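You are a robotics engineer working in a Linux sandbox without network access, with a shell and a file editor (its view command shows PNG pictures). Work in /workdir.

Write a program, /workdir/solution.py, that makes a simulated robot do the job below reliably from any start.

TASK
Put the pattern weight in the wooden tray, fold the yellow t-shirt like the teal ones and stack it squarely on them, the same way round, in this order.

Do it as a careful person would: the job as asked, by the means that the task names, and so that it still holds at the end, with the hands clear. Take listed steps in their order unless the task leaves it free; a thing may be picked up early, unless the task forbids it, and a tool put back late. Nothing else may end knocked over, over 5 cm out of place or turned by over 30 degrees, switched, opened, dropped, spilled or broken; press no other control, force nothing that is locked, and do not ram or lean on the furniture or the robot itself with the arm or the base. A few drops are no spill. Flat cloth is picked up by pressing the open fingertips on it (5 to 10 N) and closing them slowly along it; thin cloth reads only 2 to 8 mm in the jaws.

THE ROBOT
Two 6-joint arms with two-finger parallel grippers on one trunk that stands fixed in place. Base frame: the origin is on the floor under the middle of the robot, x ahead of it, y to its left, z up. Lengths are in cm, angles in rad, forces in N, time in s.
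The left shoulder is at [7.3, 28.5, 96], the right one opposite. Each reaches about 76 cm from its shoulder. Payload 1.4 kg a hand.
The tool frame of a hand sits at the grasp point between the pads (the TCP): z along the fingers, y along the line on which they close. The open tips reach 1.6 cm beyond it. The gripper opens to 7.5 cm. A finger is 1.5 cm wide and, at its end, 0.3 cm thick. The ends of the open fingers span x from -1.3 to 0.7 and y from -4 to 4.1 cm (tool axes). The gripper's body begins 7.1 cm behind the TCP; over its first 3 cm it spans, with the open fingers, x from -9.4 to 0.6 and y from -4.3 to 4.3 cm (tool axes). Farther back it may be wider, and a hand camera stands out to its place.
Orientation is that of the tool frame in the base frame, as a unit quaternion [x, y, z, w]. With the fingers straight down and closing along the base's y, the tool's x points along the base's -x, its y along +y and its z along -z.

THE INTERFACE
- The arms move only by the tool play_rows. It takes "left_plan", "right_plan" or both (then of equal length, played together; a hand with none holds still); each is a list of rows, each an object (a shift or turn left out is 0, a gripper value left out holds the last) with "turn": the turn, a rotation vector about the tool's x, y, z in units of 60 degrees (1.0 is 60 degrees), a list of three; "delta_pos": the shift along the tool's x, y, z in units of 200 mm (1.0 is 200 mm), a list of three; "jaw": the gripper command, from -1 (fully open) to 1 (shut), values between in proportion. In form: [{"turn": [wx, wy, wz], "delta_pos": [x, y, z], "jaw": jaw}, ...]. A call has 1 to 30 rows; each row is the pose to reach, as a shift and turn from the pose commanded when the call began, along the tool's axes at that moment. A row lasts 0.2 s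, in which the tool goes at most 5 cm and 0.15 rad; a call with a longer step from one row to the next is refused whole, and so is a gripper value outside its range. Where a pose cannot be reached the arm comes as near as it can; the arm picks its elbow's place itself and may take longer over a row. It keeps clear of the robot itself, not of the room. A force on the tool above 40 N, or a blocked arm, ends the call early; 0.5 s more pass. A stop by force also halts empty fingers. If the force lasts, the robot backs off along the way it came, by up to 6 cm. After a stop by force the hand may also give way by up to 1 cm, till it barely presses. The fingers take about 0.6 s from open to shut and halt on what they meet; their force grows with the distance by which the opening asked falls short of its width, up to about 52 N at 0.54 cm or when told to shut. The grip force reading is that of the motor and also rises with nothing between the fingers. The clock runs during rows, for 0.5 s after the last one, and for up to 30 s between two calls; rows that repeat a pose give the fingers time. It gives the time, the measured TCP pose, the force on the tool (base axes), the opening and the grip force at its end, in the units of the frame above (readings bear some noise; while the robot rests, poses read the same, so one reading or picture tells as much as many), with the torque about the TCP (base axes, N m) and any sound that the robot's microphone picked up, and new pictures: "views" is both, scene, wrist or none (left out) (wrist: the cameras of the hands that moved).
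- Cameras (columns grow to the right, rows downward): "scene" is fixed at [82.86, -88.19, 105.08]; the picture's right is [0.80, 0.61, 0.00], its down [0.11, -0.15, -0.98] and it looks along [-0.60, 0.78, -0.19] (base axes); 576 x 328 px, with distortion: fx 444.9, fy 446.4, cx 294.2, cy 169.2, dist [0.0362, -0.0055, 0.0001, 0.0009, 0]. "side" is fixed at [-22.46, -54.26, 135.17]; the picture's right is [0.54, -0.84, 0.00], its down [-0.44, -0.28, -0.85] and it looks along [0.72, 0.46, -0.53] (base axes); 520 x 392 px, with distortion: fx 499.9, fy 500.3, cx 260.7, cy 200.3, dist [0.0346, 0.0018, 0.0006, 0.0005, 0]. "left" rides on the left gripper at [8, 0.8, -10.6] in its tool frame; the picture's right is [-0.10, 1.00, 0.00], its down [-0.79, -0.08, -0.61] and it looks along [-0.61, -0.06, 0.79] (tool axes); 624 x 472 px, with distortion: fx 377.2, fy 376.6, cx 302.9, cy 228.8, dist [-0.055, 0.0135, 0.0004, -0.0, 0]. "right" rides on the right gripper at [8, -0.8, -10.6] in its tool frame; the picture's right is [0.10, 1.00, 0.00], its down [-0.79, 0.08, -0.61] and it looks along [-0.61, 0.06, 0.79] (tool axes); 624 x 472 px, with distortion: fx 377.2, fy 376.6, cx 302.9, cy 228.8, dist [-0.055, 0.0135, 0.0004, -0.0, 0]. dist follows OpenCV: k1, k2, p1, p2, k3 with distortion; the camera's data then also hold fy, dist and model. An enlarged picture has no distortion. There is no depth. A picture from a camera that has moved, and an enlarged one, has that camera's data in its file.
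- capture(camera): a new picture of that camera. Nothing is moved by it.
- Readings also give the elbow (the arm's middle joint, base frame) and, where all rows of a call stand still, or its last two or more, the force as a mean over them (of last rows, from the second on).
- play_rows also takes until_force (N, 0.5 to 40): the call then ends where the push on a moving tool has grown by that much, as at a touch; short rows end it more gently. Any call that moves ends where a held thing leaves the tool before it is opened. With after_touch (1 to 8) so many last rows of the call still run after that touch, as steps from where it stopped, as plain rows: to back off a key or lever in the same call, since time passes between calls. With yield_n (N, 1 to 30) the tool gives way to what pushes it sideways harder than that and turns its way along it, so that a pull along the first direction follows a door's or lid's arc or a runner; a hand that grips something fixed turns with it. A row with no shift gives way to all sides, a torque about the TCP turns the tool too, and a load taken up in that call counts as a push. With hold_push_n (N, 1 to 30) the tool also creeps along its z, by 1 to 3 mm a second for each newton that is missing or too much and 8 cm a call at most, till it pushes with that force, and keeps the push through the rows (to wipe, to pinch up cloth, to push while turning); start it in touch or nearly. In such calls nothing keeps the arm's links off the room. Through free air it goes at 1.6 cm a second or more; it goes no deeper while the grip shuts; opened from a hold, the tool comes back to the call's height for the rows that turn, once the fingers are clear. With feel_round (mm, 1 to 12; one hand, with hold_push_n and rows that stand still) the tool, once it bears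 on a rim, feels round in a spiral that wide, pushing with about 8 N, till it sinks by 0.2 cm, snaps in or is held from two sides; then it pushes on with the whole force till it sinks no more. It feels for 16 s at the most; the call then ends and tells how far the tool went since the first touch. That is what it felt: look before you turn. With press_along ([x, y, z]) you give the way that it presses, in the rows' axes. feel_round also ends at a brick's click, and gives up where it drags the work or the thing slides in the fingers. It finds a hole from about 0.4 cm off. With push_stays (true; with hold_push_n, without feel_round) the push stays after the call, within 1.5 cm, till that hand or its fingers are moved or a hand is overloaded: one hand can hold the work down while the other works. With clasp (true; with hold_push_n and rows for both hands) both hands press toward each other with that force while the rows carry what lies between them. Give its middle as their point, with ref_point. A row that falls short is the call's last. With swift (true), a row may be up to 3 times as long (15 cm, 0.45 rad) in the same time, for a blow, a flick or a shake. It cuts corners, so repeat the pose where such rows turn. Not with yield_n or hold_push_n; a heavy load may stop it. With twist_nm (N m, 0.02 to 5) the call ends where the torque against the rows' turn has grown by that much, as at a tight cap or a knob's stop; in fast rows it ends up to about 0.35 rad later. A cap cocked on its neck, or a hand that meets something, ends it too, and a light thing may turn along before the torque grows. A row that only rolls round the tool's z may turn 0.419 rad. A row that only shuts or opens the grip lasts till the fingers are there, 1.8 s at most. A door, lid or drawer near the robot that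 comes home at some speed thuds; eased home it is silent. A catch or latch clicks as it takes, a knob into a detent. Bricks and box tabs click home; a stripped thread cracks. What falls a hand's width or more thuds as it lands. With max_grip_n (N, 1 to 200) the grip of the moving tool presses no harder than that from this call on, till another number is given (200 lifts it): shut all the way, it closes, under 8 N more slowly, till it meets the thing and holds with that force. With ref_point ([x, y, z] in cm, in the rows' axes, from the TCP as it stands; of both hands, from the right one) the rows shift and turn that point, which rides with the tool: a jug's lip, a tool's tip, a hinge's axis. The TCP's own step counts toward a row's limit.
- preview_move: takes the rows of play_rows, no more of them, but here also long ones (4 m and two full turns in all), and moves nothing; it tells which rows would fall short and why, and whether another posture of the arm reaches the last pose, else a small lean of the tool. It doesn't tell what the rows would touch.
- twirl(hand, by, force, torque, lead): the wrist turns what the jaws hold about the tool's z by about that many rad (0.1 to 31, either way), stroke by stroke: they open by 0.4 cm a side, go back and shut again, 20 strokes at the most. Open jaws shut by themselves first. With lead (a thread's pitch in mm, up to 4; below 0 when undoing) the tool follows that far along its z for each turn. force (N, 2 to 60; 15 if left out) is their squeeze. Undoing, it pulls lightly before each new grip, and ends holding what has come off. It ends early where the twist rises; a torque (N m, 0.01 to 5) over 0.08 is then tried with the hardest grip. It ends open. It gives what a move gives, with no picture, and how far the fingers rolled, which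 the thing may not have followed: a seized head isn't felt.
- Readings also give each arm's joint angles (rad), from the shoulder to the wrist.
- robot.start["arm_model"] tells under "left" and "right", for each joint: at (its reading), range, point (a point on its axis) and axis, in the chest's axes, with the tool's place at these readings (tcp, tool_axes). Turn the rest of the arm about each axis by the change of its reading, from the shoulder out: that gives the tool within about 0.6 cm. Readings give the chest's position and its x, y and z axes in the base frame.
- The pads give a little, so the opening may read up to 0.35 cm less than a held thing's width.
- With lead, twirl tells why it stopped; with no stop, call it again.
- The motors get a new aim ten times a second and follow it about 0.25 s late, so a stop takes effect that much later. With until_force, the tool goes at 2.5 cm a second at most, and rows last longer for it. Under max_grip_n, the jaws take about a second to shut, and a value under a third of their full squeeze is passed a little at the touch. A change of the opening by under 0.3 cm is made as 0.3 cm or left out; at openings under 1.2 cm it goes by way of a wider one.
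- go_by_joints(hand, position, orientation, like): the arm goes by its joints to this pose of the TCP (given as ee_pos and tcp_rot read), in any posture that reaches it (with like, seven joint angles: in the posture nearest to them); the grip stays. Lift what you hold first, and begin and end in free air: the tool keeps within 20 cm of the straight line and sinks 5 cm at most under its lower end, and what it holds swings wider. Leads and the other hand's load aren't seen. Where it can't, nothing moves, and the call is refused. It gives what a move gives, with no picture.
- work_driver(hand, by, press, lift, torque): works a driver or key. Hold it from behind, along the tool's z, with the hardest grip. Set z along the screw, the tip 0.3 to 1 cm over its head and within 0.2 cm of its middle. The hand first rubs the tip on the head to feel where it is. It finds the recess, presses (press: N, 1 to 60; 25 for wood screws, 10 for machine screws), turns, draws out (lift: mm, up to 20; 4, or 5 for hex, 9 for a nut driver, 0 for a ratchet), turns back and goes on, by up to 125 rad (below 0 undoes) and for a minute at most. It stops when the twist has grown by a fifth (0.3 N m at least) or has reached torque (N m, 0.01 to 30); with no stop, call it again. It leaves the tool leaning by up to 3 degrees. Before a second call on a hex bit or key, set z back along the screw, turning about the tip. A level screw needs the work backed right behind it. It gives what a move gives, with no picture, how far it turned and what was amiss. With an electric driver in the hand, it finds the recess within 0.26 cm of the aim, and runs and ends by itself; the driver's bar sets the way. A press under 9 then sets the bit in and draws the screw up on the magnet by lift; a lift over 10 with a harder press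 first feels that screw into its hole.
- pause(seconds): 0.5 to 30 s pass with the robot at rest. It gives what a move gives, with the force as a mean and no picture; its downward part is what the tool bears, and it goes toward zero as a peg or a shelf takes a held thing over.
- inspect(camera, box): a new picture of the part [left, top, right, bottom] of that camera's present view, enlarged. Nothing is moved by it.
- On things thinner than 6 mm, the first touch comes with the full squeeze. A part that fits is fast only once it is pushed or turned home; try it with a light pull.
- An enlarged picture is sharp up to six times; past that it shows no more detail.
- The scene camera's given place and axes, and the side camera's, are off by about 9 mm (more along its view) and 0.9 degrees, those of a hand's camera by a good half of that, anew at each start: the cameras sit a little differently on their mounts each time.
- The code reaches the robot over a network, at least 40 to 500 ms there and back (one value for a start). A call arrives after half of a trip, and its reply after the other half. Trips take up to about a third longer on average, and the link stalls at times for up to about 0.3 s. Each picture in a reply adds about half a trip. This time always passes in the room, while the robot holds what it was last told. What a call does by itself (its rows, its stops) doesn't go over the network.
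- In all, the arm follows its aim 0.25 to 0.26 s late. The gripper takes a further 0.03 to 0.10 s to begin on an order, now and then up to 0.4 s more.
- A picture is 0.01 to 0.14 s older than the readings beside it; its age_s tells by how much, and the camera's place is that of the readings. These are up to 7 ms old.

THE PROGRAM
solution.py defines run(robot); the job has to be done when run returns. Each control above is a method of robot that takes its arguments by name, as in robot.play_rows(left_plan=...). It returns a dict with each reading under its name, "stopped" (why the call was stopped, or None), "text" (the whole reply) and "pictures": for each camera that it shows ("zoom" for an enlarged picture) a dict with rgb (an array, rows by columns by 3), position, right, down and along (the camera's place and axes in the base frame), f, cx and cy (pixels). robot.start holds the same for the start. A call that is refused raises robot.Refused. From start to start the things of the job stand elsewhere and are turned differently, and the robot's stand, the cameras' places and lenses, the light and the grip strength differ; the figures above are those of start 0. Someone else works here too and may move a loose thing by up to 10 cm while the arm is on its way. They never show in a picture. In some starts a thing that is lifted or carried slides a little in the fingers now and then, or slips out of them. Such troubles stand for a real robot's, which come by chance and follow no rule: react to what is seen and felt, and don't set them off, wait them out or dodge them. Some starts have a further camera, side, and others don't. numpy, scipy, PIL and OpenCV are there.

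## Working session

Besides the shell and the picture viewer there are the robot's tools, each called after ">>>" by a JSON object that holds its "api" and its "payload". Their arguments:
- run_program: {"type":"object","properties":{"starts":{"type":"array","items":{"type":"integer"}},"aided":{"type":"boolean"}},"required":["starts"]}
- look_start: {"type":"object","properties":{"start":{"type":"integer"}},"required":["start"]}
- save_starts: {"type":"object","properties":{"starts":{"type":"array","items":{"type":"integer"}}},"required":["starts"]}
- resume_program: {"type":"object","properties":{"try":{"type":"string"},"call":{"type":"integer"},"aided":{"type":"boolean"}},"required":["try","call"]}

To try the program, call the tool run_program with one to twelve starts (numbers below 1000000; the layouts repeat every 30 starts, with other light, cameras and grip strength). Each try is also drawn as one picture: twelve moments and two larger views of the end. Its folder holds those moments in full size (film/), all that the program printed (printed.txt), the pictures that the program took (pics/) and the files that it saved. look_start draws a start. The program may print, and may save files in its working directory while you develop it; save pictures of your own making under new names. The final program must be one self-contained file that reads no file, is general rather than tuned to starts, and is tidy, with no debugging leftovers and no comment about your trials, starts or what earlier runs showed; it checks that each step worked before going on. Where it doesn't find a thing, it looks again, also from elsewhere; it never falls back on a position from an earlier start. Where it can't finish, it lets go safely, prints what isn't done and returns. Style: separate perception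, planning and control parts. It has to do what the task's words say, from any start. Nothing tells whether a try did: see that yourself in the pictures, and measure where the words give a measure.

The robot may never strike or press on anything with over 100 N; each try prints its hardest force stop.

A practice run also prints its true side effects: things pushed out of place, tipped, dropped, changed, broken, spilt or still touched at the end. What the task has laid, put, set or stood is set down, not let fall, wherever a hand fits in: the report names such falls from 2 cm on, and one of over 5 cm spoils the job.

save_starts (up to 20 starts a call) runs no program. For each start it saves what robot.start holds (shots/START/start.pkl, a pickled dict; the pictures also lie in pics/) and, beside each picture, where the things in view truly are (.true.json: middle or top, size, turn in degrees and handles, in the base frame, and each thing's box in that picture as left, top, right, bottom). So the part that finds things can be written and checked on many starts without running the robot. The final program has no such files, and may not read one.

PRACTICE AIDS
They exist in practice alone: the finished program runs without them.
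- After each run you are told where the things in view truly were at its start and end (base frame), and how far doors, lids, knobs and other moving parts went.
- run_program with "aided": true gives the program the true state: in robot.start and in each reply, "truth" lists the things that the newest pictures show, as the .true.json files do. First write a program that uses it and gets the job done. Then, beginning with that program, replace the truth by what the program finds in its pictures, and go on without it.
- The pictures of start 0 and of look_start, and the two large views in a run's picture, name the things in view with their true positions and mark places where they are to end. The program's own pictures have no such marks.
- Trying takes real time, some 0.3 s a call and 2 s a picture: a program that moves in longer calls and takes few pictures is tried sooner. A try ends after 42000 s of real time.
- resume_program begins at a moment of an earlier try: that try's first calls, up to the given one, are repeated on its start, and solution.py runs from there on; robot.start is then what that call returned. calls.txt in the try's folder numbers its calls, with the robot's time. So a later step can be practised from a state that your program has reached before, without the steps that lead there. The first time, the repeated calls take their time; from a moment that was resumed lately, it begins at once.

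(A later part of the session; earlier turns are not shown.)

>>> {"api": "run_program", "payload": {"starts": [7,11,14,16,19,25,26,0], "aided": true}}

```text
start 7: the program ran to its end; ended at 95 s after 37 calls; force stops 0; side effects: none; picture: runs/016_start7/film.png
truly, at the start (base frame, cm): pattern weight middle [27.9, -25.6, 75.8], turned -132.0 degrees; wooden tray top [35.0, 27.5, 74.5], turned 90.0 degrees; yellow t-shirt middle [35.6, -0.3, 76.4], its own corners (two of the hem, then the upper outer ends) [[33.2, 1.1, 74.2], [27.7, 3.8, 74.3], [29.3, 5.3, 74.4], [42.5, -2.6, 74.1]], the middle of its top edge [32.0, 11.1, 74.2], 26% lying open; wooden tray middle [35.0, 27.5, 75.1], turned -90.0 degrees; folded teal t-shirt middle [37.3, -49.0, 77.0], turned -53.0 degrees; folded teal t-shirt middle [37.2, -48.8, 75.0], turned -56.0 degrees
truly, at the end (base frame, cm): pattern weight middle [29.0, -27.8, 75.8], turned -115.0 degrees; wooden tray top [35.0, 27.5, 74.5], turned 90.0 degrees; yellow t-shirt middle [35.6, -0.3, 76.4], its own corners (two of the hem, then the upper outer ends) [[33.2, 1.1, 74.2], [27.7, 3.8, 74.3], [29.3, 5.3, 74.4], [42.5, -2.6, 74.1]], the middle of its top edge [32.0, 11.1, 74.2], 26% lying open; wooden tray middle [35.0, 27.5, 75.1], turned -90.0 degrees; folded teal t-shirt middle [38.6, -48.2, 77.0], turned -53.0 degrees; folded teal t-shirt middle [38.1, -48.2, 75.0], turned -54.0 degrees
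t(37.3 -49.0 37) 0(37.2 -48.8 34) > t(32.5 -35.9 9) 0(32.9 -35.7 9) > t(38.6 -48.2 37) 0(38.1 -48.2 36)
real 103

start 11: the program ran to its end; ended at 97 s after 37 calls; force stops 0; side effects: none; picture: runs/016_start11/film.png
truly, at the start (base frame, cm): pattern weight middle [48.1, -22.6, 75.8], turned -79.0 degrees; wooden tray top [50.0, 22.5, 74.5], turned 90.0 degrees; yellow t-shirt middle [46.4, -7.7, 76.4], its own corners (two of the hem, then the upper outer ends) [[45.1, -5.2, 74.2], [41.8, 0.0, 74.3], [44.1, 0.5, 74.4], [51.0, -13.2, 74.1]], the middle of its top edge [49.4, 3.9, 74.2], 26% lying open; wooden tray middle [50.0, 22.5, 75.1], turned -90.0 degrees; folded teal t-shirt middle [49.6, -43.9, 77.0], turned -91.0 degrees; folded teal t-shirt middle [50.2, -43.4, 75.0], turned -94.0 degrees
truly, at the end (base frame, cm): pattern weight middle [48.2, -19.1, 75.8], turned -79.0 degrees; wooden tray top [50.0, 22.5, 74.5], turned 90.0 degrees; yellow t-shirt middle [46.4, -7.7, 76.4], its own corners (two of the hem, then the upper outer ends) [[45.1, -5.2, 74.2], [41.8, 0.0, 74.3], [44.1, 0.5, 74.4], [51.0, -13.2, 74.1]], the middle of its top edge [49.4, 3.9, 74.2], 26% lying open; wooden tray middle [50.0, 22.5, 75.1], turned -90.0 degrees; folded teal t-shirt middle [50.5, -44.4, 77.0], turned -90.0 degrees; folded teal t-shirt middle [51.3, -43.8, 75.0], turned -90.0 degrees
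t(49.6 -43.9 -1) 0(50.2 -43.4 -4) > t(49.9 -29.9 2) 0(50.5 -30.3 0) > t(50.5 -44.4 0) 0(51.3 -43.8 0)
real 104

start 14: the program ran to its end; ended at 96 s after 36 calls; force stops 0; side effects: ct pile was pushed out of place; picture: runs/016_start14/film.png
truly, at the start (base frame, cm): pattern weight middle [52.7, -23.7, 75.8], turned 32.0 degrees; wooden tray top [50.0, 22.5, 74.5], turned 90.0 degrees; yellow t-shirt middle [49.8, -4.9, 76.4], its own corners (two of the hem, then the upper outer ends) [[48.6, -2.4, 74.2], [45.3, 2.9, 74.3], [47.5, 3.3, 74.4], [54.4, -10.4, 74.1]], the middle of its top edge [52.9, 6.7, 74.2], 26% lying open; wooden tray middle [50.0, 22.5, 75.1], turned -90.0 degrees; folded teal t-shirt middle [49.0, -45.0, 77.0], turned -61.0 degrees; folded teal t-shirt middle [49.1, -44.3, 75.0], turned -63.0 degrees
truly, at the end (base frame, cm): pattern weight middle [52.7, -23.7, 75.8], turned 32.0 degrees; wooden tray top [50.0, 22.5, 74.5], turned 90.0 degrees; yellow t-shirt middle [49.8, -4.9, 76.4], its own corners (two of the hem, then the upper outer ends) [[48.6, -2.4, 74.2], [45.3, 2.9, 74.3], [47.5, 3.3, 74.4], [54.4, -10.4, 74.1]], the middle of its top edge [52.9, 6.7, 74.2], 26% lying open; wooden tray middle [50.0, 22.5, 75.1], turned -90.0 degrees; folded teal t-shirt middle [56.0, -51.1, 77.0], turned -34.0 degrees; folded teal t-shirt middle [55.3, -51.0, 75.0], turned -35.0 degrees
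t(49.0 -45.0 29) 0(49.1 -44.3 27) > t(47.7 -42.8 29) 0(47.8 -42.0 26) > t(56.0 -51.1 56) 0(55.3 -51.0 55)
real 101

start 16: the program ran to its end; ended at 105 s after 37 calls; force stops 0; side effects: none; picture: runs/016_start16/film.png
truly, at the start (base frame, cm): pattern weight middle [35.1, -23.3, 75.8], turned -11.0 degrees; wooden tray top [50.0, 27.5, 74.5], turned 90.0 degrees; yellow t-shirt middle [46.1, -3.0, 76.4], its own corners (two of the hem, then the upper outer ends) [[44.3, -0.9, 74.2], [39.9, 3.4, 74.3], [41.9, 4.3, 74.4], [51.9, -7.3, 74.1]], the middle of its top edge [46.2, 9.0, 74.2], 26% lying open; wooden tray middle [50.0, 27.5, 75.1], turned -90.0 degrees
truly, at the end (base frame, cm): pattern weight middle [35.1, -23.3, 75.8], turned -11.0 degrees; wooden tray top [50.0, 27.5, 74.5], turned 90.0 degrees; yellow t-shirt middle [46.1, -3.0, 76.4], its own corners (two of the hem, then the upper outer ends) [[44.3, -0.9, 74.2], [39.9, 3.4, 74.3], [41.9, 4.3, 74.4], [51.9, -7.3, 74.1]], the middle of its top edge [46.2, 9.0, 74.2], 26% lying open; wooden tray middle [50.0, 27.5, 75.1], turned -90.0 degrees; folded teal t-shirt middle [56.6, -50.2, 77.0], turned -41.0 degrees; folded teal t-shirt middle [56.2, -50.1, 75.0], turned -42.0 degrees
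t(53.1 -48.3 35) 0(53.1 -47.9 33) > t(48.7 -39.5 14) 0(49.2 -38.7 13) > t(56.6 -50.2 49) 0(56.2 -50.1 48)
real 107

start 19: the program ran to its end; ended at 104 s after 37 calls; force stops 0; side effects: none; picture: runs/016_start19/film.png
truly, at the start (base frame, cm): pattern weight middle [58.0, -25.7, 75.8], turned 80.0 degrees; wooden tray top [40.0, 22.5, 74.5], turned 90.0 degrees; yellow t-shirt middle [45.9, -5.0, 76.4], its own corners (two of the hem, then the upper outer ends) [[44.5, -2.6, 74.2], [41.1, 2.6, 74.3], [43.4, 3.1, 74.4], [50.5, -10.5, 74.1]], the middle of its top edge [48.6, 6.7, 74.2], 26% lying open; wooden tray middle [40.0, 22.5, 75.1], turned -90.0 degrees; folded teal t-shirt middle [49.5, -50.2, 77.0], turned -85.0 degrees; folded teal t-shirt middle [50.0, -49.5, 75.0], turned -88.0 degrees
truly, at the end (base frame, cm): pattern weight middle [58.0, -25.7, 75.8], turned 80.0 degrees; wooden tray top [40.0, 22.5, 74.5], turned 90.0 degrees; yellow t-shirt middle [45.9, -5.0, 76.4], its own corners (two of the hem, then the upper outer ends) [[44.5, -2.6, 74.2], [41.1, 2.6, 74.3], [43.4, 3.1, 74.4], [50.5, -10.5, 74.1]], the middle of its top edge [48.6, 6.7, 74.2], 26% lying open; wooden tray middle [40.0, 22.5, 75.1], turned -90.0 degrees; folded teal t-shirt middle [50.3, -50.9, 77.0], turned -83.0 degrees; folded teal t-shirt middle [50.7, -49.8, 75.0], turned -85.0 degrees
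t(49.5 -50.2 5) 0(50.0 -49.5 2) > t(50.0 -36.3 -4) 0(50.4 -36.6 -6) > t(50.3 -50.9 7) 0(50.7 -49.8 5)
real 102

start 25: the program ran to its end; ended at 105 s after 37 calls; force stops 0; side effects: none; picture: runs/016_start25/film.png
truly, at the start (base frame, cm): pattern weight middle [36.4, -32.6, 75.8], turned -33.0 degrees; wooden tray top [45.0, 22.5, 74.5], turned 90.0 degrees; yellow t-shirt middle [53.9, -4.4, 76.4], its own corners (two of the hem, then the upper outer ends) [[52.1, -2.3, 74.2], [47.7, 1.9, 74.3], [49.7, 2.9, 74.4], [59.7, -8.7, 74.1]], the middle of its top edge [54.0, 7.6, 74.2], 26% lying open; wooden tray middle [45.0, 22.5, 75.1], turned -90.0 degrees
truly, at the end (base frame, cm): pattern weight middle [36.4, -32.6, 75.8], turned -33.0 degrees; wooden tray top [45.0, 22.5, 74.5], turned 90.0 degrees; yellow t-shirt middle [53.9, -4.4, 76.4], its own corners (two of the hem, then the upper outer ends) [[52.1, -2.3, 74.2], [47.7, 1.9, 74.3], [49.7, 2.9, 74.4], [59.7, -8.7, 74.1]], the middle of its top edge [54.0, 7.6, 74.2], 26% lying open; wooden tray middle [45.0, 22.5, 75.1], turned -90.0 degrees
t(57.0 -53.0 -1) 0(57.6 -52.5 -3) > t(59.0 -38.9 -4) 0(59.4 -38.9 -7) > t(58.9 -52.5 0) 0(59.4 -51.8 -2)
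real 105

start 26: the program ran to its end; ended at 104 s after 37 calls; force stops 0; side effects: none; picture: runs/016_start26/film.png
truly, at the start (base frame, cm): pattern weight middle [37.7, -26.0, 75.8], turned -145.0 degrees; wooden tray top [50.0, 22.5, 74.5], turned 90.0 degrees; yellow t-shirt middle [51.4, -0.3, 76.4], its own corners (two of the hem, then the upper outer ends) [[50.1, 2.2, 74.2], [46.8, 7.4, 74.3], [49.0, 7.9, 74.4], [56.1, -5.8, 74.1]], the middle of its top edge [54.3, 11.4, 74.2], 26% lying open; wooden tray middle [50.0, 22.5, 75.1], turned -90.0 degrees; folded teal t-shirt middle [54.3, -52.5, 77.0], turned -78.0 degrees; folded teal t-shirt middle [54.7, -51.6, 75.0], turned -80.0 degrees
truly, at the end (base frame, cm): pattern weight middle [37.7, -26.0, 75.8], turned -145.0 degrees; wooden tray top [50.0, 22.5, 74.5], turned 90.0 degrees; yellow t-shirt middle [51.4, -0.3, 76.4], its own corners (two of the hem, then the upper outer ends) [[50.1, 2.2, 74.2], [46.8, 7.4, 74.3], [49.0, 7.9, 74.4], [56.1, -5.8, 74.1]], the middle of its top edge [54.3, 11.4, 74.2], 26% lying open; wooden tray middle [50.0, 22.5, 75.1], turned -90.0 degrees; folded teal t-shirt middle [56.5, -50.1, 77.0], turned -73.0 degrees; folded teal t-shirt middle [56.7, -47.7, 75.0], turned -70.0 degrees
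t(54.3 -52.5 12) 0(54.7 -51.6 10) > t(52.2 -37.4 13) 0(52.7 -37.3 11) > t(56.5 -50.1 17) 0(56.7 -47.7 20)
real 105

start 0: the program ran to its end; ended at 113 s after 37 calls; force stops 0; side effects: none; picture: runs/016_start0/film.png
truly, at the start (base frame, cm): pattern weight middle [53.4, -35.1, 75.8], turned -31.0 degrees; wooden tray top [50.0, 12.5, 74.5], turned 90.0 degrees; yellow t-shirt middle [52.6, -12.9, 76.4], its own corners (two of the hem, then the upper outer ends) [[51.4, -10.4, 74.2], [48.3, -5.1, 74.3], [50.5, -4.7, 74.4], [57.0, -18.6, 74.1]], the middle of its top edge [56.0, -1.4, 74.2], 26% lying open; wooden tray middle [50.0, 12.5, 75.1], turned -90.0 degrees; folded teal t-shirt middle [55.7, -61.7, 77.0], turned -116.0 degrees; folded teal t-shirt middle [55.9, -61.5, 75.0], turned -119.0 degrees
truly, at the end (base frame, cm): pattern weight middle [53.4, -35.1, 75.8], turned -31.0 degrees; wooden tray top [50.0, 12.5, 74.5], turned 90.0 degrees; yellow t-shirt middle [52.6, -12.9, 76.4], its own corners (two of the hem, then the upper outer ends) [[51.4, -10.4, 74.2], [48.3, -5.1, 74.3], [50.5, -4.7, 74.4], [57.0, -18.6, 74.1]], the middle of its top edge [56.0, -1.4, 74.2], 26% lying open; wooden tray middle [50.0, 12.5, 75.1], turned -90.0 degrees
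t(55.7 -61.7 -26) 0(55.9 -61.5 -29) > t(65.6 -51.4 -41) 0(64.4 -51.7 -39) > t(60.0 -64.1 -8) 0(59.8 -63.3 -12)
real 104
```

```bash
cd /workdir; for k in 7 11 14 16 19 25 26 0; do echo "== $k"; grep -E 'PUSH|NOREACH|SEE|^    [t0]|stroke/follow|Error|Blocked' runs/016_start$k/log.txt | sed -E 's/^[0-9]+ t[0-9]+ \+[0-9.]+ R[0-9]+ body.stroke.follow//' | cut -c1-130 | paste -sd' ' | sed 's/PUSH/\nPUSH/g; s/SEE/\nSEE/g' | cut -c1-330; done
```

```text
== 7

SEE [ 37.2 -48.3] 36 [17.8 16.4] t(37.3 -49.0 37) 0(37.2 -48.8 34) 
PUSH 1 w 7.5 leans [-0. -0.] r 47.61914005327978 expect [ 31.6 -34.6] 8  |r [ 38.1 -52.3   0.2] e[-0.1 -0.3 -0.2] F[ 4 -3 -1] w7.50      t(34.4 -44.0 27) 0(34.7 -44.1 27)  |r [ 32.8 -44.7   0.4] e[-0.2 -0.5 -0.1] F[ 2 -3 -1] w7.50      t(32.5 -35.9 9) 0(32.9 -35.7 9) 
SEE [ 32.1 -35.4] 9 [17.6 16. ] t(32.5 -35.9 9) 0(32.9 -35.7 9) 
PUSH -1 w 7.5 leans [-0. -0.] r 25.092333196198013 expect [ 38.1 -49. ] 38  |r [ 29.8 -31.1   0.5] e[-0.2  0.4  0.1] F[ 3  2 -1] w7.50      t(34.4 -40.8 20) 0(34.3 -39.8 18)  |r [ 31.  -40.2   0.1] e[-0.7  0.6 -0.4] F[-3  3  2] w7.50      t(38.5 -48.1 37) 0(38.0 -48.1 35) 
SEE [ 38.3 -47.6] 37 [17.5 16.4] t(38.6 -48.2 37) 0(38.1 -48.2 36)
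== 11

SEE [ 48.4 -43.1] -2 [17.5 16.5] t(49.6 -43.9 -1) 0(50.2 -43.4 -4) 
PUSH 1 w 7.5 leans [-0. -0.] r 48.99638840356364 expect [ 48.8 -28.1] -2  |r [ 47.8 -47.3   0. ] e[-0.5 -0.5 -0.4] F[ 6 -3 -2] w7.51      t(49.3 -38.6 1) 0(49.9 -38.8 -2)  |r [ 48.4 -38.6  -0.1] e[-0.1 -0.8 -0.5] F[ 4 -2 -2] w7.51      t(49.9 -29.9 2) 0(50.5 -30.3 0) 
SEE [ 48.5 -29.2] 2 [17.6 16. ] t(49.9 -29.9 2) 0(50.5 -30.3 0) 
PUSH -1 w 7.5 leans [-0. -0.] r 44.12159632653195 expect [ 49.2 -44.2] 2  |r [ 48.3 -24.3   0.4] e[-0.1  0.6 -0.1] F[ 4  3 -1] w7.51      t(50.0 -35.2 0) 0(50.8 -34.6 0)  |r [ 48.5 -33.5   0.3] e[-0.3  0.4 -0.2] F[ 4  2 -1] w7.51      t(50.5 -44.4 0) 0(51.3 -43.8 0) 
SEE [ 49.2 -43.4] 0 [17.8 16.5] t(50.5 -44.4 0) 0(51.3 -43.8 0)
== 14

SEE [ 48.1 -43.9] 30 [17.5 16.5] t(49.0 -45.0 29) 0(49.1 -44.3 27) NOREACH [True, True, True, True, True, True, True, True, True, True, False, False, False, False, False, False, False, False, False 
PUSH 1 w 1.6 leans [ 1. -0.] r 45.660891391636596 expect [ 44.2 -29.6] 1  |r [ 48.2 -43.6   3. ] e[ 3.9 -3.7  2.6] F[-4 -2  9] w1.63      t(50.0 -44.0 32) 0(49.9 -43.4 29) 
SEE [ 45.8 -39.9] 28 [17.7 13.2] t(47.7 -42.8 29) 0(47.8 -42.0 26) 
PUSH -1 w 7.5 leans [-0. -0.] r 33.74948547326577 expect [ 55.9 -50.8] 57  |r [ 42.1 -36.5   0.3] e[-0.4  0.4 -0.1] F[-4  1  2] w7.49      t(49.2 -45.0 39) 0(49.0 -44.9 37)  |r [ 47.2 -44.8   0.5] e[-0.   0.4  0.1] F[-4  3  0] w7.49      t(55.9 -51.1 56) 0(55.3 -51.0 54) 
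SEE [ 55.3 -50.2] 57 [17.5 16.5] t(56.0 -51.1 56) 0(55.3 -51.0 55)
== 16

SEE [ 53.1 -48.4] 34 [17.7 16.1] t(53.1 -48.3 35) 0(53.1 -47.9 33) NOREACH [True, True, True, True, True, True, False, False, False, False, False, False, False, False, False, False, False, False, F 
PUSH 1 w 1.8 leans [-0.8 -0. ] r 55.66683767695558 expect [ 48.8 -34.3] 0  |r [ 53.5 -49.9   3.8] e[ 3.4 -3.   3.3] F[ 6 -6  8] w1.82      t(51.2 -43.6 26) 0(51.3 -42.7 23)  |r [ 52.  -46.9   3.6] e[ 3.3 -2.9  3.2] F[ 4 -6  8] w1.82      t(50.2 -40.7 22) 0(50.4 -39.7 20) 
SEE [ 48.8 -39.3] 14 [17.8 16.2] t(48.7 -39.5 14) 0(49.2 -38.7 13) 
PUSH -1 w 7.5 leans [-0. -0.] r 39.7017467090081 expect [ 56.5 -51.8] 49  |r [ 45.9 -34.6   0.7] e[-0.2  1.1  0.3] F[3 2 1] w7.49      t(50.8 -43.4 29) 0(50.8 -42.5 27)  |r [ 48.3 -44.4   0.3] e[-0.5  0.7 -0.1] F[-5  2  0] w7.49      t(56.6 -50.2 49) 0(56.2 -50.1 48) 
SEE [ 56.7 -50. ] 48 [17.6 16.6] t(56.6 -50.2 49) 0(56.2 -50.1 48)
== 19

SEE [ 49.4 -49.1] 5 [17.5 16.5] t(49.5 -50.2 5) 0(50.0 -49.5 2) 
PUSH 1 w 0.5 leans [-0.3 -0. ] r 54.333857452442054 expect [ 48.  -34.1] 5  |r [ 49.7 -53.5   0.2] e[ 0.  -0.7 -0.2] F[ 7 -6 -1] w0.44      t(49.7 -45.0 3) 0(50.2 -45.1 0)  |r [ 48.6 -44.8   0.1] e[-0.3 -1.  -0.3] F[ 5 -3 -1] w0.44      t(50.0 -36.4 -3) 0(50.4 -36.7 -6) 
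SEE [ 49.5 -35.5] -3 [17.7 16. ] t(50.0 -36.3 -4) 0(50.4 -36.6 -6) 
PUSH -1 w 0.5 leans [-0. -0.] r 44.82593135303903 expect [ 48.6 -50.4] -3  |r [ 49.6 -30.6   0.2] e[-0.1  0.6 -0.2] F[ 6  0 -1] w0.59      t(49.9 -41.9 -1) 0(50.4 -41.3 -2)  |r [ 48.9 -39.6   0.2] e[-0.3  0.5 -0.2] F[ 0  0 -1] w0.59      t(50.3 -50.9 7) 0(50.7 -49.8 5) 
SEE [ 50.5 -49.9] 8 [17.7 16.5] t(50.3 -50.9 7) 0(50.7 -49.8 5)
== 25

SEE [ 56.2 -52.1] -1 [17.4 16.2] t(57.0 -53.0 -1) 0(57.6 -52.5 -3) 
PUSH 1 w 2.0 leans [-0.7 -0.2] r 60.6804598187932 expect [ 56.5 -37.1] -1  |r [ 56.1 -56.9   0.6] e[-0.1 -1.1 -0.2] F[ 5 -7 -1] w2.06      t(57.7 -48.4 -2) 0(58.1 -48.5 -5)  |r [ 56.2 -47.3   0.3] e[-0.1 -0.5 -0.3] F[ 5 -2 -2] w2.06      t(59.0 -39.0 -4) 0(59.4 -39.0 -7) 
SEE [ 58.4 -38. ] -4 [17.7 16.3] t(59.0 -38.9 -4) 0(59.4 -38.9 -7) 
PUSH -1 w 7.5 leans [-0.1 -0.1] r 53.43404789611176 expect [ 57.5 -53. ] -4  |r [ 58.7 -32.7   0.9] e[0.  1.  0.2] F[-7  1  2] w7.50      t(59.3 -43.7 0) 0(59.8 -42.9 -3)  |r [ 58.6 -41.6   1.1] e[0.4 1.2 0.4] F[-3  1  1] w7.50      t(58.9 -52.3 0) 0(59.5 -51.6 -2) 
SEE [ 58.3 -51.6] 0 [17.6 16.6] t(58.9 -52.5 0) 0(59.4 -51.8 -2)
== 26

SEE [ 54.  -51.4] 11 [17.8 16.6] t(54.3 -52.5 12) 0(54.7 -51.6 10) 
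PUSH 1 w 3.7 leans [-0.7 -0. ] r 60.47977720229895 expect [ 51.  -36.7] 11  |r [ 54.8 -56.    0.6] e[ 0.1 -0.9 -0.4] F[ 5 -6 -2] w3.71      t(53.6 -47.0 14) 0(54.1 -46.8 12)  |r [ 53.  -46.8  -0. ] e[-0.  -0.6 -0.5] F[ 7 -3  0] w3.71      t(52.3 -37.7 14) 0(52.8 -37.6 12) 
SEE [ 51.9 -37.1] 14 [17.6 16. ] t(52.2 -37.4 13) 0(52.7 -37.3 11) 
PUSH -1 w 7.5 leans [-0. -0.] r 43.251137880374536 expect [ 55.4 -51.7] 14  |r [ 50.7 -31.8   0.8] e[-0.2  1.1  0.4] F[-6  2  1] w7.51      t(53.3 -41.9 13) 0(53.8 -40.8 13)  |r [ 53.4 -40.2   1.4] e[0.4 1.5 1. ] F[-6  3  4] w7.51      t(56.5 -50.1 17) 0(56.7 -47.6 20) 
SEE [ 56.3 -48.8] 17 [17.8 17.4] t(56.5 -50.1 17) 0(56.7 -47.7 20)
== 0

SEE [ 56.2 -60.3] -27 [17.8 16.6] t(55.7 -61.7 -26) 0(55.9 -61.5 -29) 
PUSH 1 w 2.9 leans [0.5 0.3] r 60.94593088536223 expect [ 63.  -46.9] -27  |r [ 53.7 -65.4   1.1] e[-0.6 -1.3  0.2] F[ 6 -6  1] w2.91      t(59.4 -58.4 -36) 0(58.3 -58.8 -35)  |r [ 57.9 -56.7   0.5] e[-0.5 -0.6 -0.3] F[ 4 -4  0] w2.91      t(65.6 -51.4 -41) 0(64.4 -51.8 -39) 
SEE [ 65.6 -50.1] -41 [17.9 16.9] t(65.6 -51.4 -41) 0(64.4 -51.7 -39) 
PUSH -1 w 1.6 leans [-0.9 -0.5] r 68.77273921679314 expect [ 55.8 -61.5] -41  |r [ 69.5 -45.9   1.2] e[1.1 1.  0.3] F[ 7  0 -2] w1.59      t(63.4 -56.6 -26) 0(63.1 -55.6 -30)  |r [ 63.5 -53.    1. ] e[0.9 0.7 0.2] F[ 7 -1  0] w1.59      t(60.1 -64.0 -9) 0(59.9 -63.2 -13) 
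SEE [ 60.3 -62.4] -9 [18.1 17.1] t(60.0 -64.1 -8) 0(59.8 -63.3 -12)
```

```bash
cd /workdir; ls; ls dev dev/src runs; wc -l dev/src/*.py dev/x4.py dev/x6.py dev/harness.py dev/fake.py; cat dev/build.sh
```

```text
dev
pics
runs
shots
solution.py
start0
tmp
dev:
a1.py
a2.py
a3.py
ba0.py
ba1.py
ba2.py
ba3.py
base.py
build.sh
c1.py
c2.py
c3.py
c4.py
chk.py
e1.py
e2.py
e3.py
e4.py
ed.py
fake.py
harness.py
kin0.py
lay.py
ld.py
lib.py
mont.py
ortho.py
p1.py
p2.py
show.py
src
sv.py
sv0.py
sv1.py
t0.py
t1.py
t2.py
t3.py
t4.py
t5.py
t6.py
x1.py
x2.py
x3.py
x4.py
x5.py
x6.py

dev/src:
a_head.py
b_kin.py
c_calib.py
d_map.py
e_shirt.py
f_plan.py
g_ctrl.py
h_job.py

runs:
002_start1
004_start10
005_start11
005_start14
005_start19
006_start10
006_start19
006_start20
006_start24
006_start7
006_start9
007_start0
007_start1
007_start17
007_start18
007_start23
007_start27
007_start28
007_start29
007_start4
007_start6
007_start7
007_start9
008_start10
008_start11
008_start15
008_start19
008_start2
008_start20
008_start21
008_start24
008_start25
008_start6
008_start7
008_start9
009_start9
010_start7
011_start9
012_start9
013_start9
014_start10
014_start11
014_start14
014_start15
014_start16
014_start19
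014_start21
014_start24
014_start25
014_start26
014_start6
014_start7
015_start10
015_start11
015_start14
015_start15
015_start16
015_start19
015_start21
015_start24
015_start25
015_start26
015_start6
015_start7
016_start0
016_start11
016_start14
016_start16
016_start19
016_start25
016_start26
016_start7
   18 dev/src/a_head.py
  165 dev/src/b_kin.py
  170 dev/src/c_calib.py
  279 dev/src/d_map.py
   55 dev/src/e_shirt.py
  273 dev/src/f_plan.py
  177 dev/src/g_ctrl.py
  196 dev/src/h_job.py
  162 dev/x4.py
   40 dev/x6.py
   58 dev/harness.py
   50 dev/fake.py
 1643 total
#!/bin/bash
cd /workdir/dev; if [ -z "$1" ]; then cat src/*.py > ../solution.py; else cat src/*.py harness.py "$@" > ../solution.py; fi; python3 -c "compile(open('/workdir/solution.py').read(),'s','exec')"
```

```bash
cd /workdir/dev; cat src/a_head.py src/b_kin.py src/c_calib.py
```

```text
"""Put the pattern weight in its tray, fold the yellow t-shirt and stack it on the teal ones.

Parts: geometry, perception (calibration, table map, things, shirt), planning, control and the job.
Lengths are in cm, angles in rad, and places in the robot's base frame.
"""
import itertools
import math
from dataclasses import dataclass

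import cv2
import numpy as np
from scipy import ndimage, optimize, sparse
from scipy.spatial.transform import Rotation

HANDS = ('left', 'right')
SIDE = {'left': 1.0, 'right': -1.0}
TABLE_Z = 74.0
UP = np.array([0.0, 0.0, 1.0])


# ======================================================================================
# Geometry and arm kinematics
# ======================================================================================

SHOULDER = {hand: np.array([6.0, 30.0 * SIDE[hand], 96.0]) for hand in HANDS}
UPPER_ARM, FOREARM, WRIST = 26.4, (24.5, 6.0), 7.4
WRIST_TO_TCP = np.array([4.4, 0.0, 16.63])
JOINT_LOW = np.array([-2.58, -1.535, 0.035, -1.535, -1.535, -2.059])
JOINT_HIGH = np.array([2.58, 2.059, 3.054, 1.535, 1.535, 2.059])
TOOL_AT_ZERO = np.array([[0.0, 0.0, 1.0], [0.0, 1.0, 0.0], [-1.0, 0.0, 0.0]])
TOOL_DOWN = np.diag([-1.0, 1.0, -1.0])
PLATE_FRONT, PLATE_TOP = 17.0, 90.0
TIP_Z = 1.6
JAW_OPEN = 7.5


def other_hand(hand):
    return 'right' if hand == 'left' else 'left'


def rot_x(a):
    c, s = math.cos(a), math.sin(a)
    return np.array([[1, 0, 0], [0, c, -s], [0, s, c]])


def rot_y(a):
    c, s = math.cos(a), math.sin(a)
    return np.array([[c, 0, s], [0, 1, 0], [-s, 0, c]])


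def rot_z(a):
    c, s = math.cos(a), math.sin(a)
    return np.array([[c, -s, 0], [s, c, 0], [0, 0, 1]])


def rot_vec(vector):
    return cv2.Rodrigues(np.asarray(vector, float))[0]


def turn_between(first, second):
    """The rotation vector from one orientation to another, in the axes of the first."""
    return Rotation.from_matrix(first.T @ second).as_rotvec()


def heading(angle):
    return np.array([math.cos(angle), math.sin(angle)])


def bearing(vector):
    return math.atan2(vector[1], vector[0])


def length(vector):
    return float(np.linalg.norm(vector))


def unit(vector):
    return np.asarray(vector, float) / max(length(vector), 1e-9)


def wrap(angle, period=2 * math.pi):
    return (angle + period / 2) % period - period / 2


def ease(s):
    return s * s * (3 - 2 * s)


def at_height(xy, height):
    """The point so far above the table."""
    return np.array([xy[0], xy[1], TABLE_Z + height])


@dataclass
class Frame:
    """A place and a direction on the table; local x is ahead and local y to the left."""
    origin: np.ndarray
    angle: float

    def world(self, local):
        return self.origin + np.asarray(local, float) @ rot_z(self.angle)[:2, :2].T

    def local(self, world):
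        return (np.asarray(world, float) - self.origin) @ rot_z(self.angle)[:2, :2]


def arm_points(hand, q):
    """Tool place and axes, and the shoulder, elbow, forearm end and wrist, at joint angles q."""
    base = rot_z(q[0])
    shoulder = SHOULDER[hand] + 2.0 * base[:, 0]
    elbow = shoulder + UPPER_ARM * (base @ rot_y(q[1]))[:, 2]
    forearm_end = elbow + base @ rot_y(q[1] + q[2] - math.pi / 2) @ (FOREARM[0], 0, FOREARM[1])
    pitched = base @ rot_y(q[1] + q[2] + q[3] - math.pi / 2)
    wrist = forearm_end + WRIST * pitched[:, 0]
    axes = pitched @ rot_z(q[4]) @ rot_x(q[5]) @ TOOL_AT_ZERO
    return wrist + axes @ WRIST_TO_TCP, axes, np.array([shoulder, elbow, forearm_end, wrist])


def forward(hand, q):
    return arm_points(hand, q)[:2]


def inverse(hand, place, axes):
    """Joint angles for a tool pose, or None where it is out of reach."""
    wrist = place - axes @ WRIST_TO_TCP - SHOULDER[hand]
    azimuth = bearing(wrist)
    hand_turn = rot_z(-azimuth) @ axes @ TOOL_AT_ZERO.T
    pitch = math.atan2(-hand_turn[2, 0], hand_turn[0, 0])
    out = math.hypot(wrist[0], wrist[1]) - 2.0 - WRIST * math.cos(pitch)
    up = wrist[2] + WRIST * math.sin(pitch)
    forearm = math.hypot(*FOREARM)
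    cosine = (out * out + up * up - UPPER_ARM ** 2 - forearm ** 2) / (2 * UPPER_ARM * forearm)
    if abs(cosine) > 1:
        return None
    bend = math.acos(cosine)
    lift = math.atan2(out, up) - math.atan2(forearm * math.sin(bend), UPPER_ARM + forearm * cosine)
    elbow = bend + bearing(FOREARM)
    return np.array([azimuth, lift, elbow, pitch - lift - elbow + math.pi / 2,
                     math.asin(min(1.0, max(-1.0, hand_turn[1, 0]))),
                     math.atan2(-hand_turn[1, 2], hand_turn[1, 1])])


def joint_margin(q):
    """How far the joints are from their limits and the elbow from being stretched."""
    if q is None:
        return -1.0
    return min((q - JOINT_LOW).min(), (JOINT_HIGH - q).min(), q[2] - bearing(FOREARM) - 0.25)


def read_joints(reply, hand):
    j, side = reply[hand + '_joint angles'], SIDE[hand]
    return np.array([-side * j[0], j[1], j[3], j[4], side * (j[5] - math.pi / 2), -side * j[6]])


def arm_balls(hand, q):
    """Centres and radii of balls that cover the arm, its gripper and its camera."""
    place, axes, (shoulder, elbow, forearm_end, wrist) = arm_points(hand, q)
    links = np.vstack([np.linspace(shoulder, elbow, 5), np.linspace(elbow, forearm_end, 6)[1:], wrist])
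    tool = np.array([[0, 0, -0.5], [-1.5, 0, -4], [-4.4, 0, -9], [-4.4, 2, -8], [-4.4, -2, -8], [2, 0, -12], [8, 0, -11]])
    radii = [5.0] * 10 + [4.5] + [1.8, 3.5, 5.0, 3.5, 3.5, 2.5, 3.0]
    return np.vstack([links, place + tool @ axes.T]), np.array(radii)


def arm_gap(q_left, q_right):
    """The distance between the two arms beyond what the robot itself keeps free."""
    (a, radii), (b, _) = arm_balls('left', q_left), arm_balls('right', q_right)
    radii[:11] = [7.0] * 9 + [8.3, 7.4]
    return float((np.linalg.norm(a[:, None] - b, axis=2) - radii[:, None] - radii).min())


def body_gap(hand, q):
    """The free distance between the arm, from its forearm's end on, and the robot's mounting plate and pedestals."""
    centres, radii = (values[9:] for values in arm_balls(hand, q))
    plate = np.maximum(centres[:, 0] - radii - PLATE_FRONT, centres[:, 2] - radii - PLATE_TOP)
    plate[-1] = max(plate[-1], min(centres[-1, 2] - 88.5, centres[-1, 0] - 15.0))
    pedestals = [np.maximum(np.linalg.norm(centres[:, :2] - foot[:2], axis=1) - 6.5, centres[:, 2] - 103.0) - radii
                 for foot in SHOULDER.values()]
    return float(np.min([plate, *pedestals]))


def is_free(hand, q, margin):
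    """Whether these joint angles are within the limits by the margin, and clear of the robot's body."""
    return joint_margin(q) > margin and body_gap(hand, q) > 0


# ======================================================================================
# Perception: pictures and calibration
# ======================================================================================

class View:
    """A hand camera's picture, with the arm's state when it was taken."""

    def __init__(self, hand, picture, q, way, other_q):
        self.hand, self.q, self.way, self.other_q, self.rgb = hand, q, way, other_q, picture['rgb']
        self.tones = self.free = None
        self.lens = np.array([[picture['f'], 0, picture['cx']],
                              [0, picture.get('fy', picture['f']), picture['cy']], [0, 0, 1.0]])
        self.dist = np.asarray(picture.get('dist', np.zeros(5)), float)
        place, axes = forward(hand, q)
        u, _, v = np.linalg.svd(np.stack([picture['right'], picture['down'], picture['along']], 1))
        self.mount = axes.T @ (picture['position'] - place), axes.T @ u @ v
        self.place, self.axes = np.asarray(picture['position'], float), u @ v

    def rays(self, pixels):
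        """Directions of these pixels in the camera's own axes."""
        flat = cv2.undistortPoints(np.asarray(pixels, float).reshape(-1, 1, 2), self.lens, self.dist)
        return np.column_stack([flat.reshape(-1, 2), np.ones(len(flat))])

    def on_plane(self, pixels, height):
        """Where these pixels lie on a level plane so far above the table."""
        return meet_plane(self.place, self.rays(pixels) @ self.axes.T, height)

    def project(self, points):
        local = (np.asarray(points, float) - self.place) @ self.axes
        x, y = (np.clip(local[..., i] / np.maximum(local[..., 2], 1e-3), -1.5, 1.5) for i in (0, 1))
        k1, k2, p1, p2 = self.dist[:4]
        r2 = x * x + y * y
        gain = 1 + k1 * r2 + k2 * r2 * r2
        column = x * gain + 2 * p1 * x * y + p2 * (r2 + 2 * x * x)
        row = y * gain + p1 * (r2 + 2 * y * y) + 2 * p2 * x * y
        return np.stack([self.lens[0, 2] + self.lens[0, 0] * column, self.lens[1, 2] + self.lens[1, 1] * row], -1)


def meet_plane(origins, directions, height):
    run = (TABLE_Z + height - origins[..., 2]) / np.minimum(directions[..., 2], -1e-3)
    return origins[..., :2] + run[..., None] * directions[..., :2]


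class ArmModel:
    """How an arm and its camera truly stand, given what the motors read."""
    SPREAD = np.array([0.05] * 6 + [0.005] * 6 + [0.01] * 3 + [0.5] * 3 + [1.5] * 3)
    USUAL_PLAY = np.radians([0.15, 0.12, 0.03, 0.1, 0.25, 0.47])

    def __init__(self, hand, values=np.zeros(len(SPREAD))):
        self.hand = hand
        self.offset, play, turn, self.camera_shift, self.shift = np.split(values * self.SPREAD, [6, 12, 15, 18])
        self.play = self.USUAL_PLAY + play
        self.camera_turn = rot_vec(turn)

    def tool(self, q, way):
        place, axes = forward(self.hand, q + self.offset - self.play * way)
        return place + self.shift, axes

    def joints(self, place, axes):
        """The readings at which the tool is truly at this pose, the gears' play aside."""
        q = inverse(self.hand, place - self.shift, axes)
        return None if q is None else q - self.offset

    def mount(self, view):
        return view.mount[0] + self.camera_shift, self.camera_turn @ view.mount[1]

    def camera(self, view):
        place, axes = self.tool(view.q, view.way)
        shift, turn = self.mount(view)
        return place + axes @ shift, axes @ turn

    def locate(self, view):
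        view.place, view.axes = self.camera(view)
        return view


OPEN_TIPS = np.array([[0.25, -3.88, 1.6], [0.25, 3.88, 1.6]])


def find_gripper(views):
    """The pixels that the open gripper covers in all these views, and those of its two tips."""
    greys = [cv2.cvtColor(view.rgb, cv2.COLOR_RGB2GRAY).astype(np.float32) for view in views]
    usual = np.percentile([grey / np.percentile(grey, 75) for grey in greys], 70, axis=0)
    labels, _ = ndimage.label(ndimage.binary_opening(usual < 0.62))
    mask = np.isin(labels, [label for label in np.unique(labels[-1]) if label])
    middle = int(views[0].lens[0, 2])
    tips = []
    for first, half in ((0, mask[:, :middle]), (middle, mask[:, middle:])):
        top = int(np.argmax(half.sum(1) >= 3))
        tips.append((first + np.nonzero(half[top:top + 3])[1].mean(), top))
    return mask, np.array(tips)


def match_views(views, grippers):
    """Matching features: the two views' numbers, both rays, and whether it looks like bare table."""
    sift = cv2.SIFT_create(nfeatures=2000, contrastThreshold=0.008)
    features = []
    for view in views:
        free = ~ndimage.binary_dilation(grippers[view.hand], iterations=8)
        keys, marks = sift.detectAndCompute(cv2.cvtColor(view.rgb, cv2.COLOR_RGB2GRAY), free.astype(np.uint8))
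        pixels = np.array([key.pt for key in keys]) - 0.25
        colour = cv2.blur(view.rgb, (9, 9))[pixels[:, 1].astype(int), pixels[:, 0].astype(int)] + 8.0
        usual = np.median(view.rgb[free], axis=0) + 8.0
        bare = (np.ptp(np.log(colour / usual), axis=1) < 0.3) & (colour[:, 1] > 0.6 * usual[1])
        features.append((view.rays(pixels), np.sqrt(marks / marks.sum(1, keepdims=True)), bare,
                         view.on_plane(pixels, 1.0).astype(np.float32)))
    rng, found = np.random.default_rng(0), []
    for i, j in itertools.combinations(range(len(views)), 2):
        (rays_a, marks_a, bare_a, spots_a), (rays_b, marks_b, bare_b, spots_b) = features[i], features[j]
        likeness = marks_a @ marks_b.T
        a, b = np.arange(len(likeness)), likeness.argmax(1)
        best = likeness[a, b]
        likeness[a, b] = 0
        good = (1 - best < 0.64 * (1 - likeness.max(1))) & (np.linalg.norm(spots_a - spots_b[b], axis=1) < 14)
        a, b = a[good], b[good]
        if len(a) < 12:
            continue
        _, inliers = cv2.findEssentialMat(rays_a[a, :2], rays_b[b, :2], np.eye(3), cv2.RANSAC, 0.999, 0.003)
        if inliers is None or inliers.sum() < 10:
            continue
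        a, b = a[inliers.ravel() > 0], b[inliers.ravel() > 0]
        bare = bare_a[a] & bare_b[b]
        for group in (np.flatnonzero(bare), np.flatnonzero(~bare)):
            found += [(i, j, rays_a[a[k]], rays_b[b[k]], bare[k]) for k in rng.permutation(group)[:15]]
    return [np.array(column) for column in zip(*found)]


def calibrate(views):
    """Fit both arm models so that the views agree with each other, the table and the fingertips.

    Gives the models, the gripper masks and the typical misfit in pixels.
    """
    own = {hand: [view for view in views if view.hand == hand] for hand in HANDS}
    grippers, tips = {}, {}
    for hand in HANDS:
        grippers[hand], pixels = find_gripper(own[hand])
        tips[hand] = own[hand][0].rays(pixels)[:, :2]
    first, second, rays_a, rays_b, bare = match_views(views, grippers)
    focal, matches = views[0].lens[0, 0], len(first) + bare.sum()

    def models_of(values):
        return {hand: ArmModel(hand, part) for hand, part in zip(HANDS, np.split(values, 2))}

    def misfits(values):
        models = models_of(values)
        places, axes = map(np.array, zip(*(models[view.hand].camera(view) for view in views)))
        a, b = np.einsum('nij,nj->ni', axes[first], rays_a), np.einsum('nij,nj->ni', axes[second], rays_b)
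        base = places[second] - places[first]
        normal_a, normal_b = np.cross(base, a), np.cross(base, b)
        across = (normal_a * b).sum(1) / np.sqrt((normal_a ** 2 + normal_b ** 2).sum(1))
        apart = meet_plane(places[first], a, 0.0) - meet_plane(places[second], b, 0.0)
        along = (apart * base[:, :2]).sum(1) / np.linalg.norm(base[:, :2], axis=1) / 90.0
        fingers = []
        for hand in HANDS:
            shift, turn = models[hand].mount(own[hand][0])
            local = (OPEN_TIPS - shift) @ turn
            fingers.append((local[:, :2] / local[:, 2:] - tips[hand]).ravel())
        return np.concatenate([focal * across, focal * along[bare], focal * np.concatenate(fingers) / 1.5, values])

    values = np.zeros(2 * len(ArmModel.SPREAD))
    for step in range(16):
        now = misfits(values)
        slopes = np.column_stack([(misfits(values + 1e-3 * e) - now) / 1e-3 for e in np.eye(len(values))])
        scale = max(1.0, 20 * 0.7 ** step)
        weights = np.ones(len(now))
        weights[:matches] = 0.1 / (scale ** 2 + now[:matches] ** 2)
        values -= np.linalg.solve(slopes.T @ (slopes * weights[:, None]), slopes.T @ (weights * now))
    return models_of(values), grippers, float(np.median(np.abs(misfits(values)[:len(first)])))
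```

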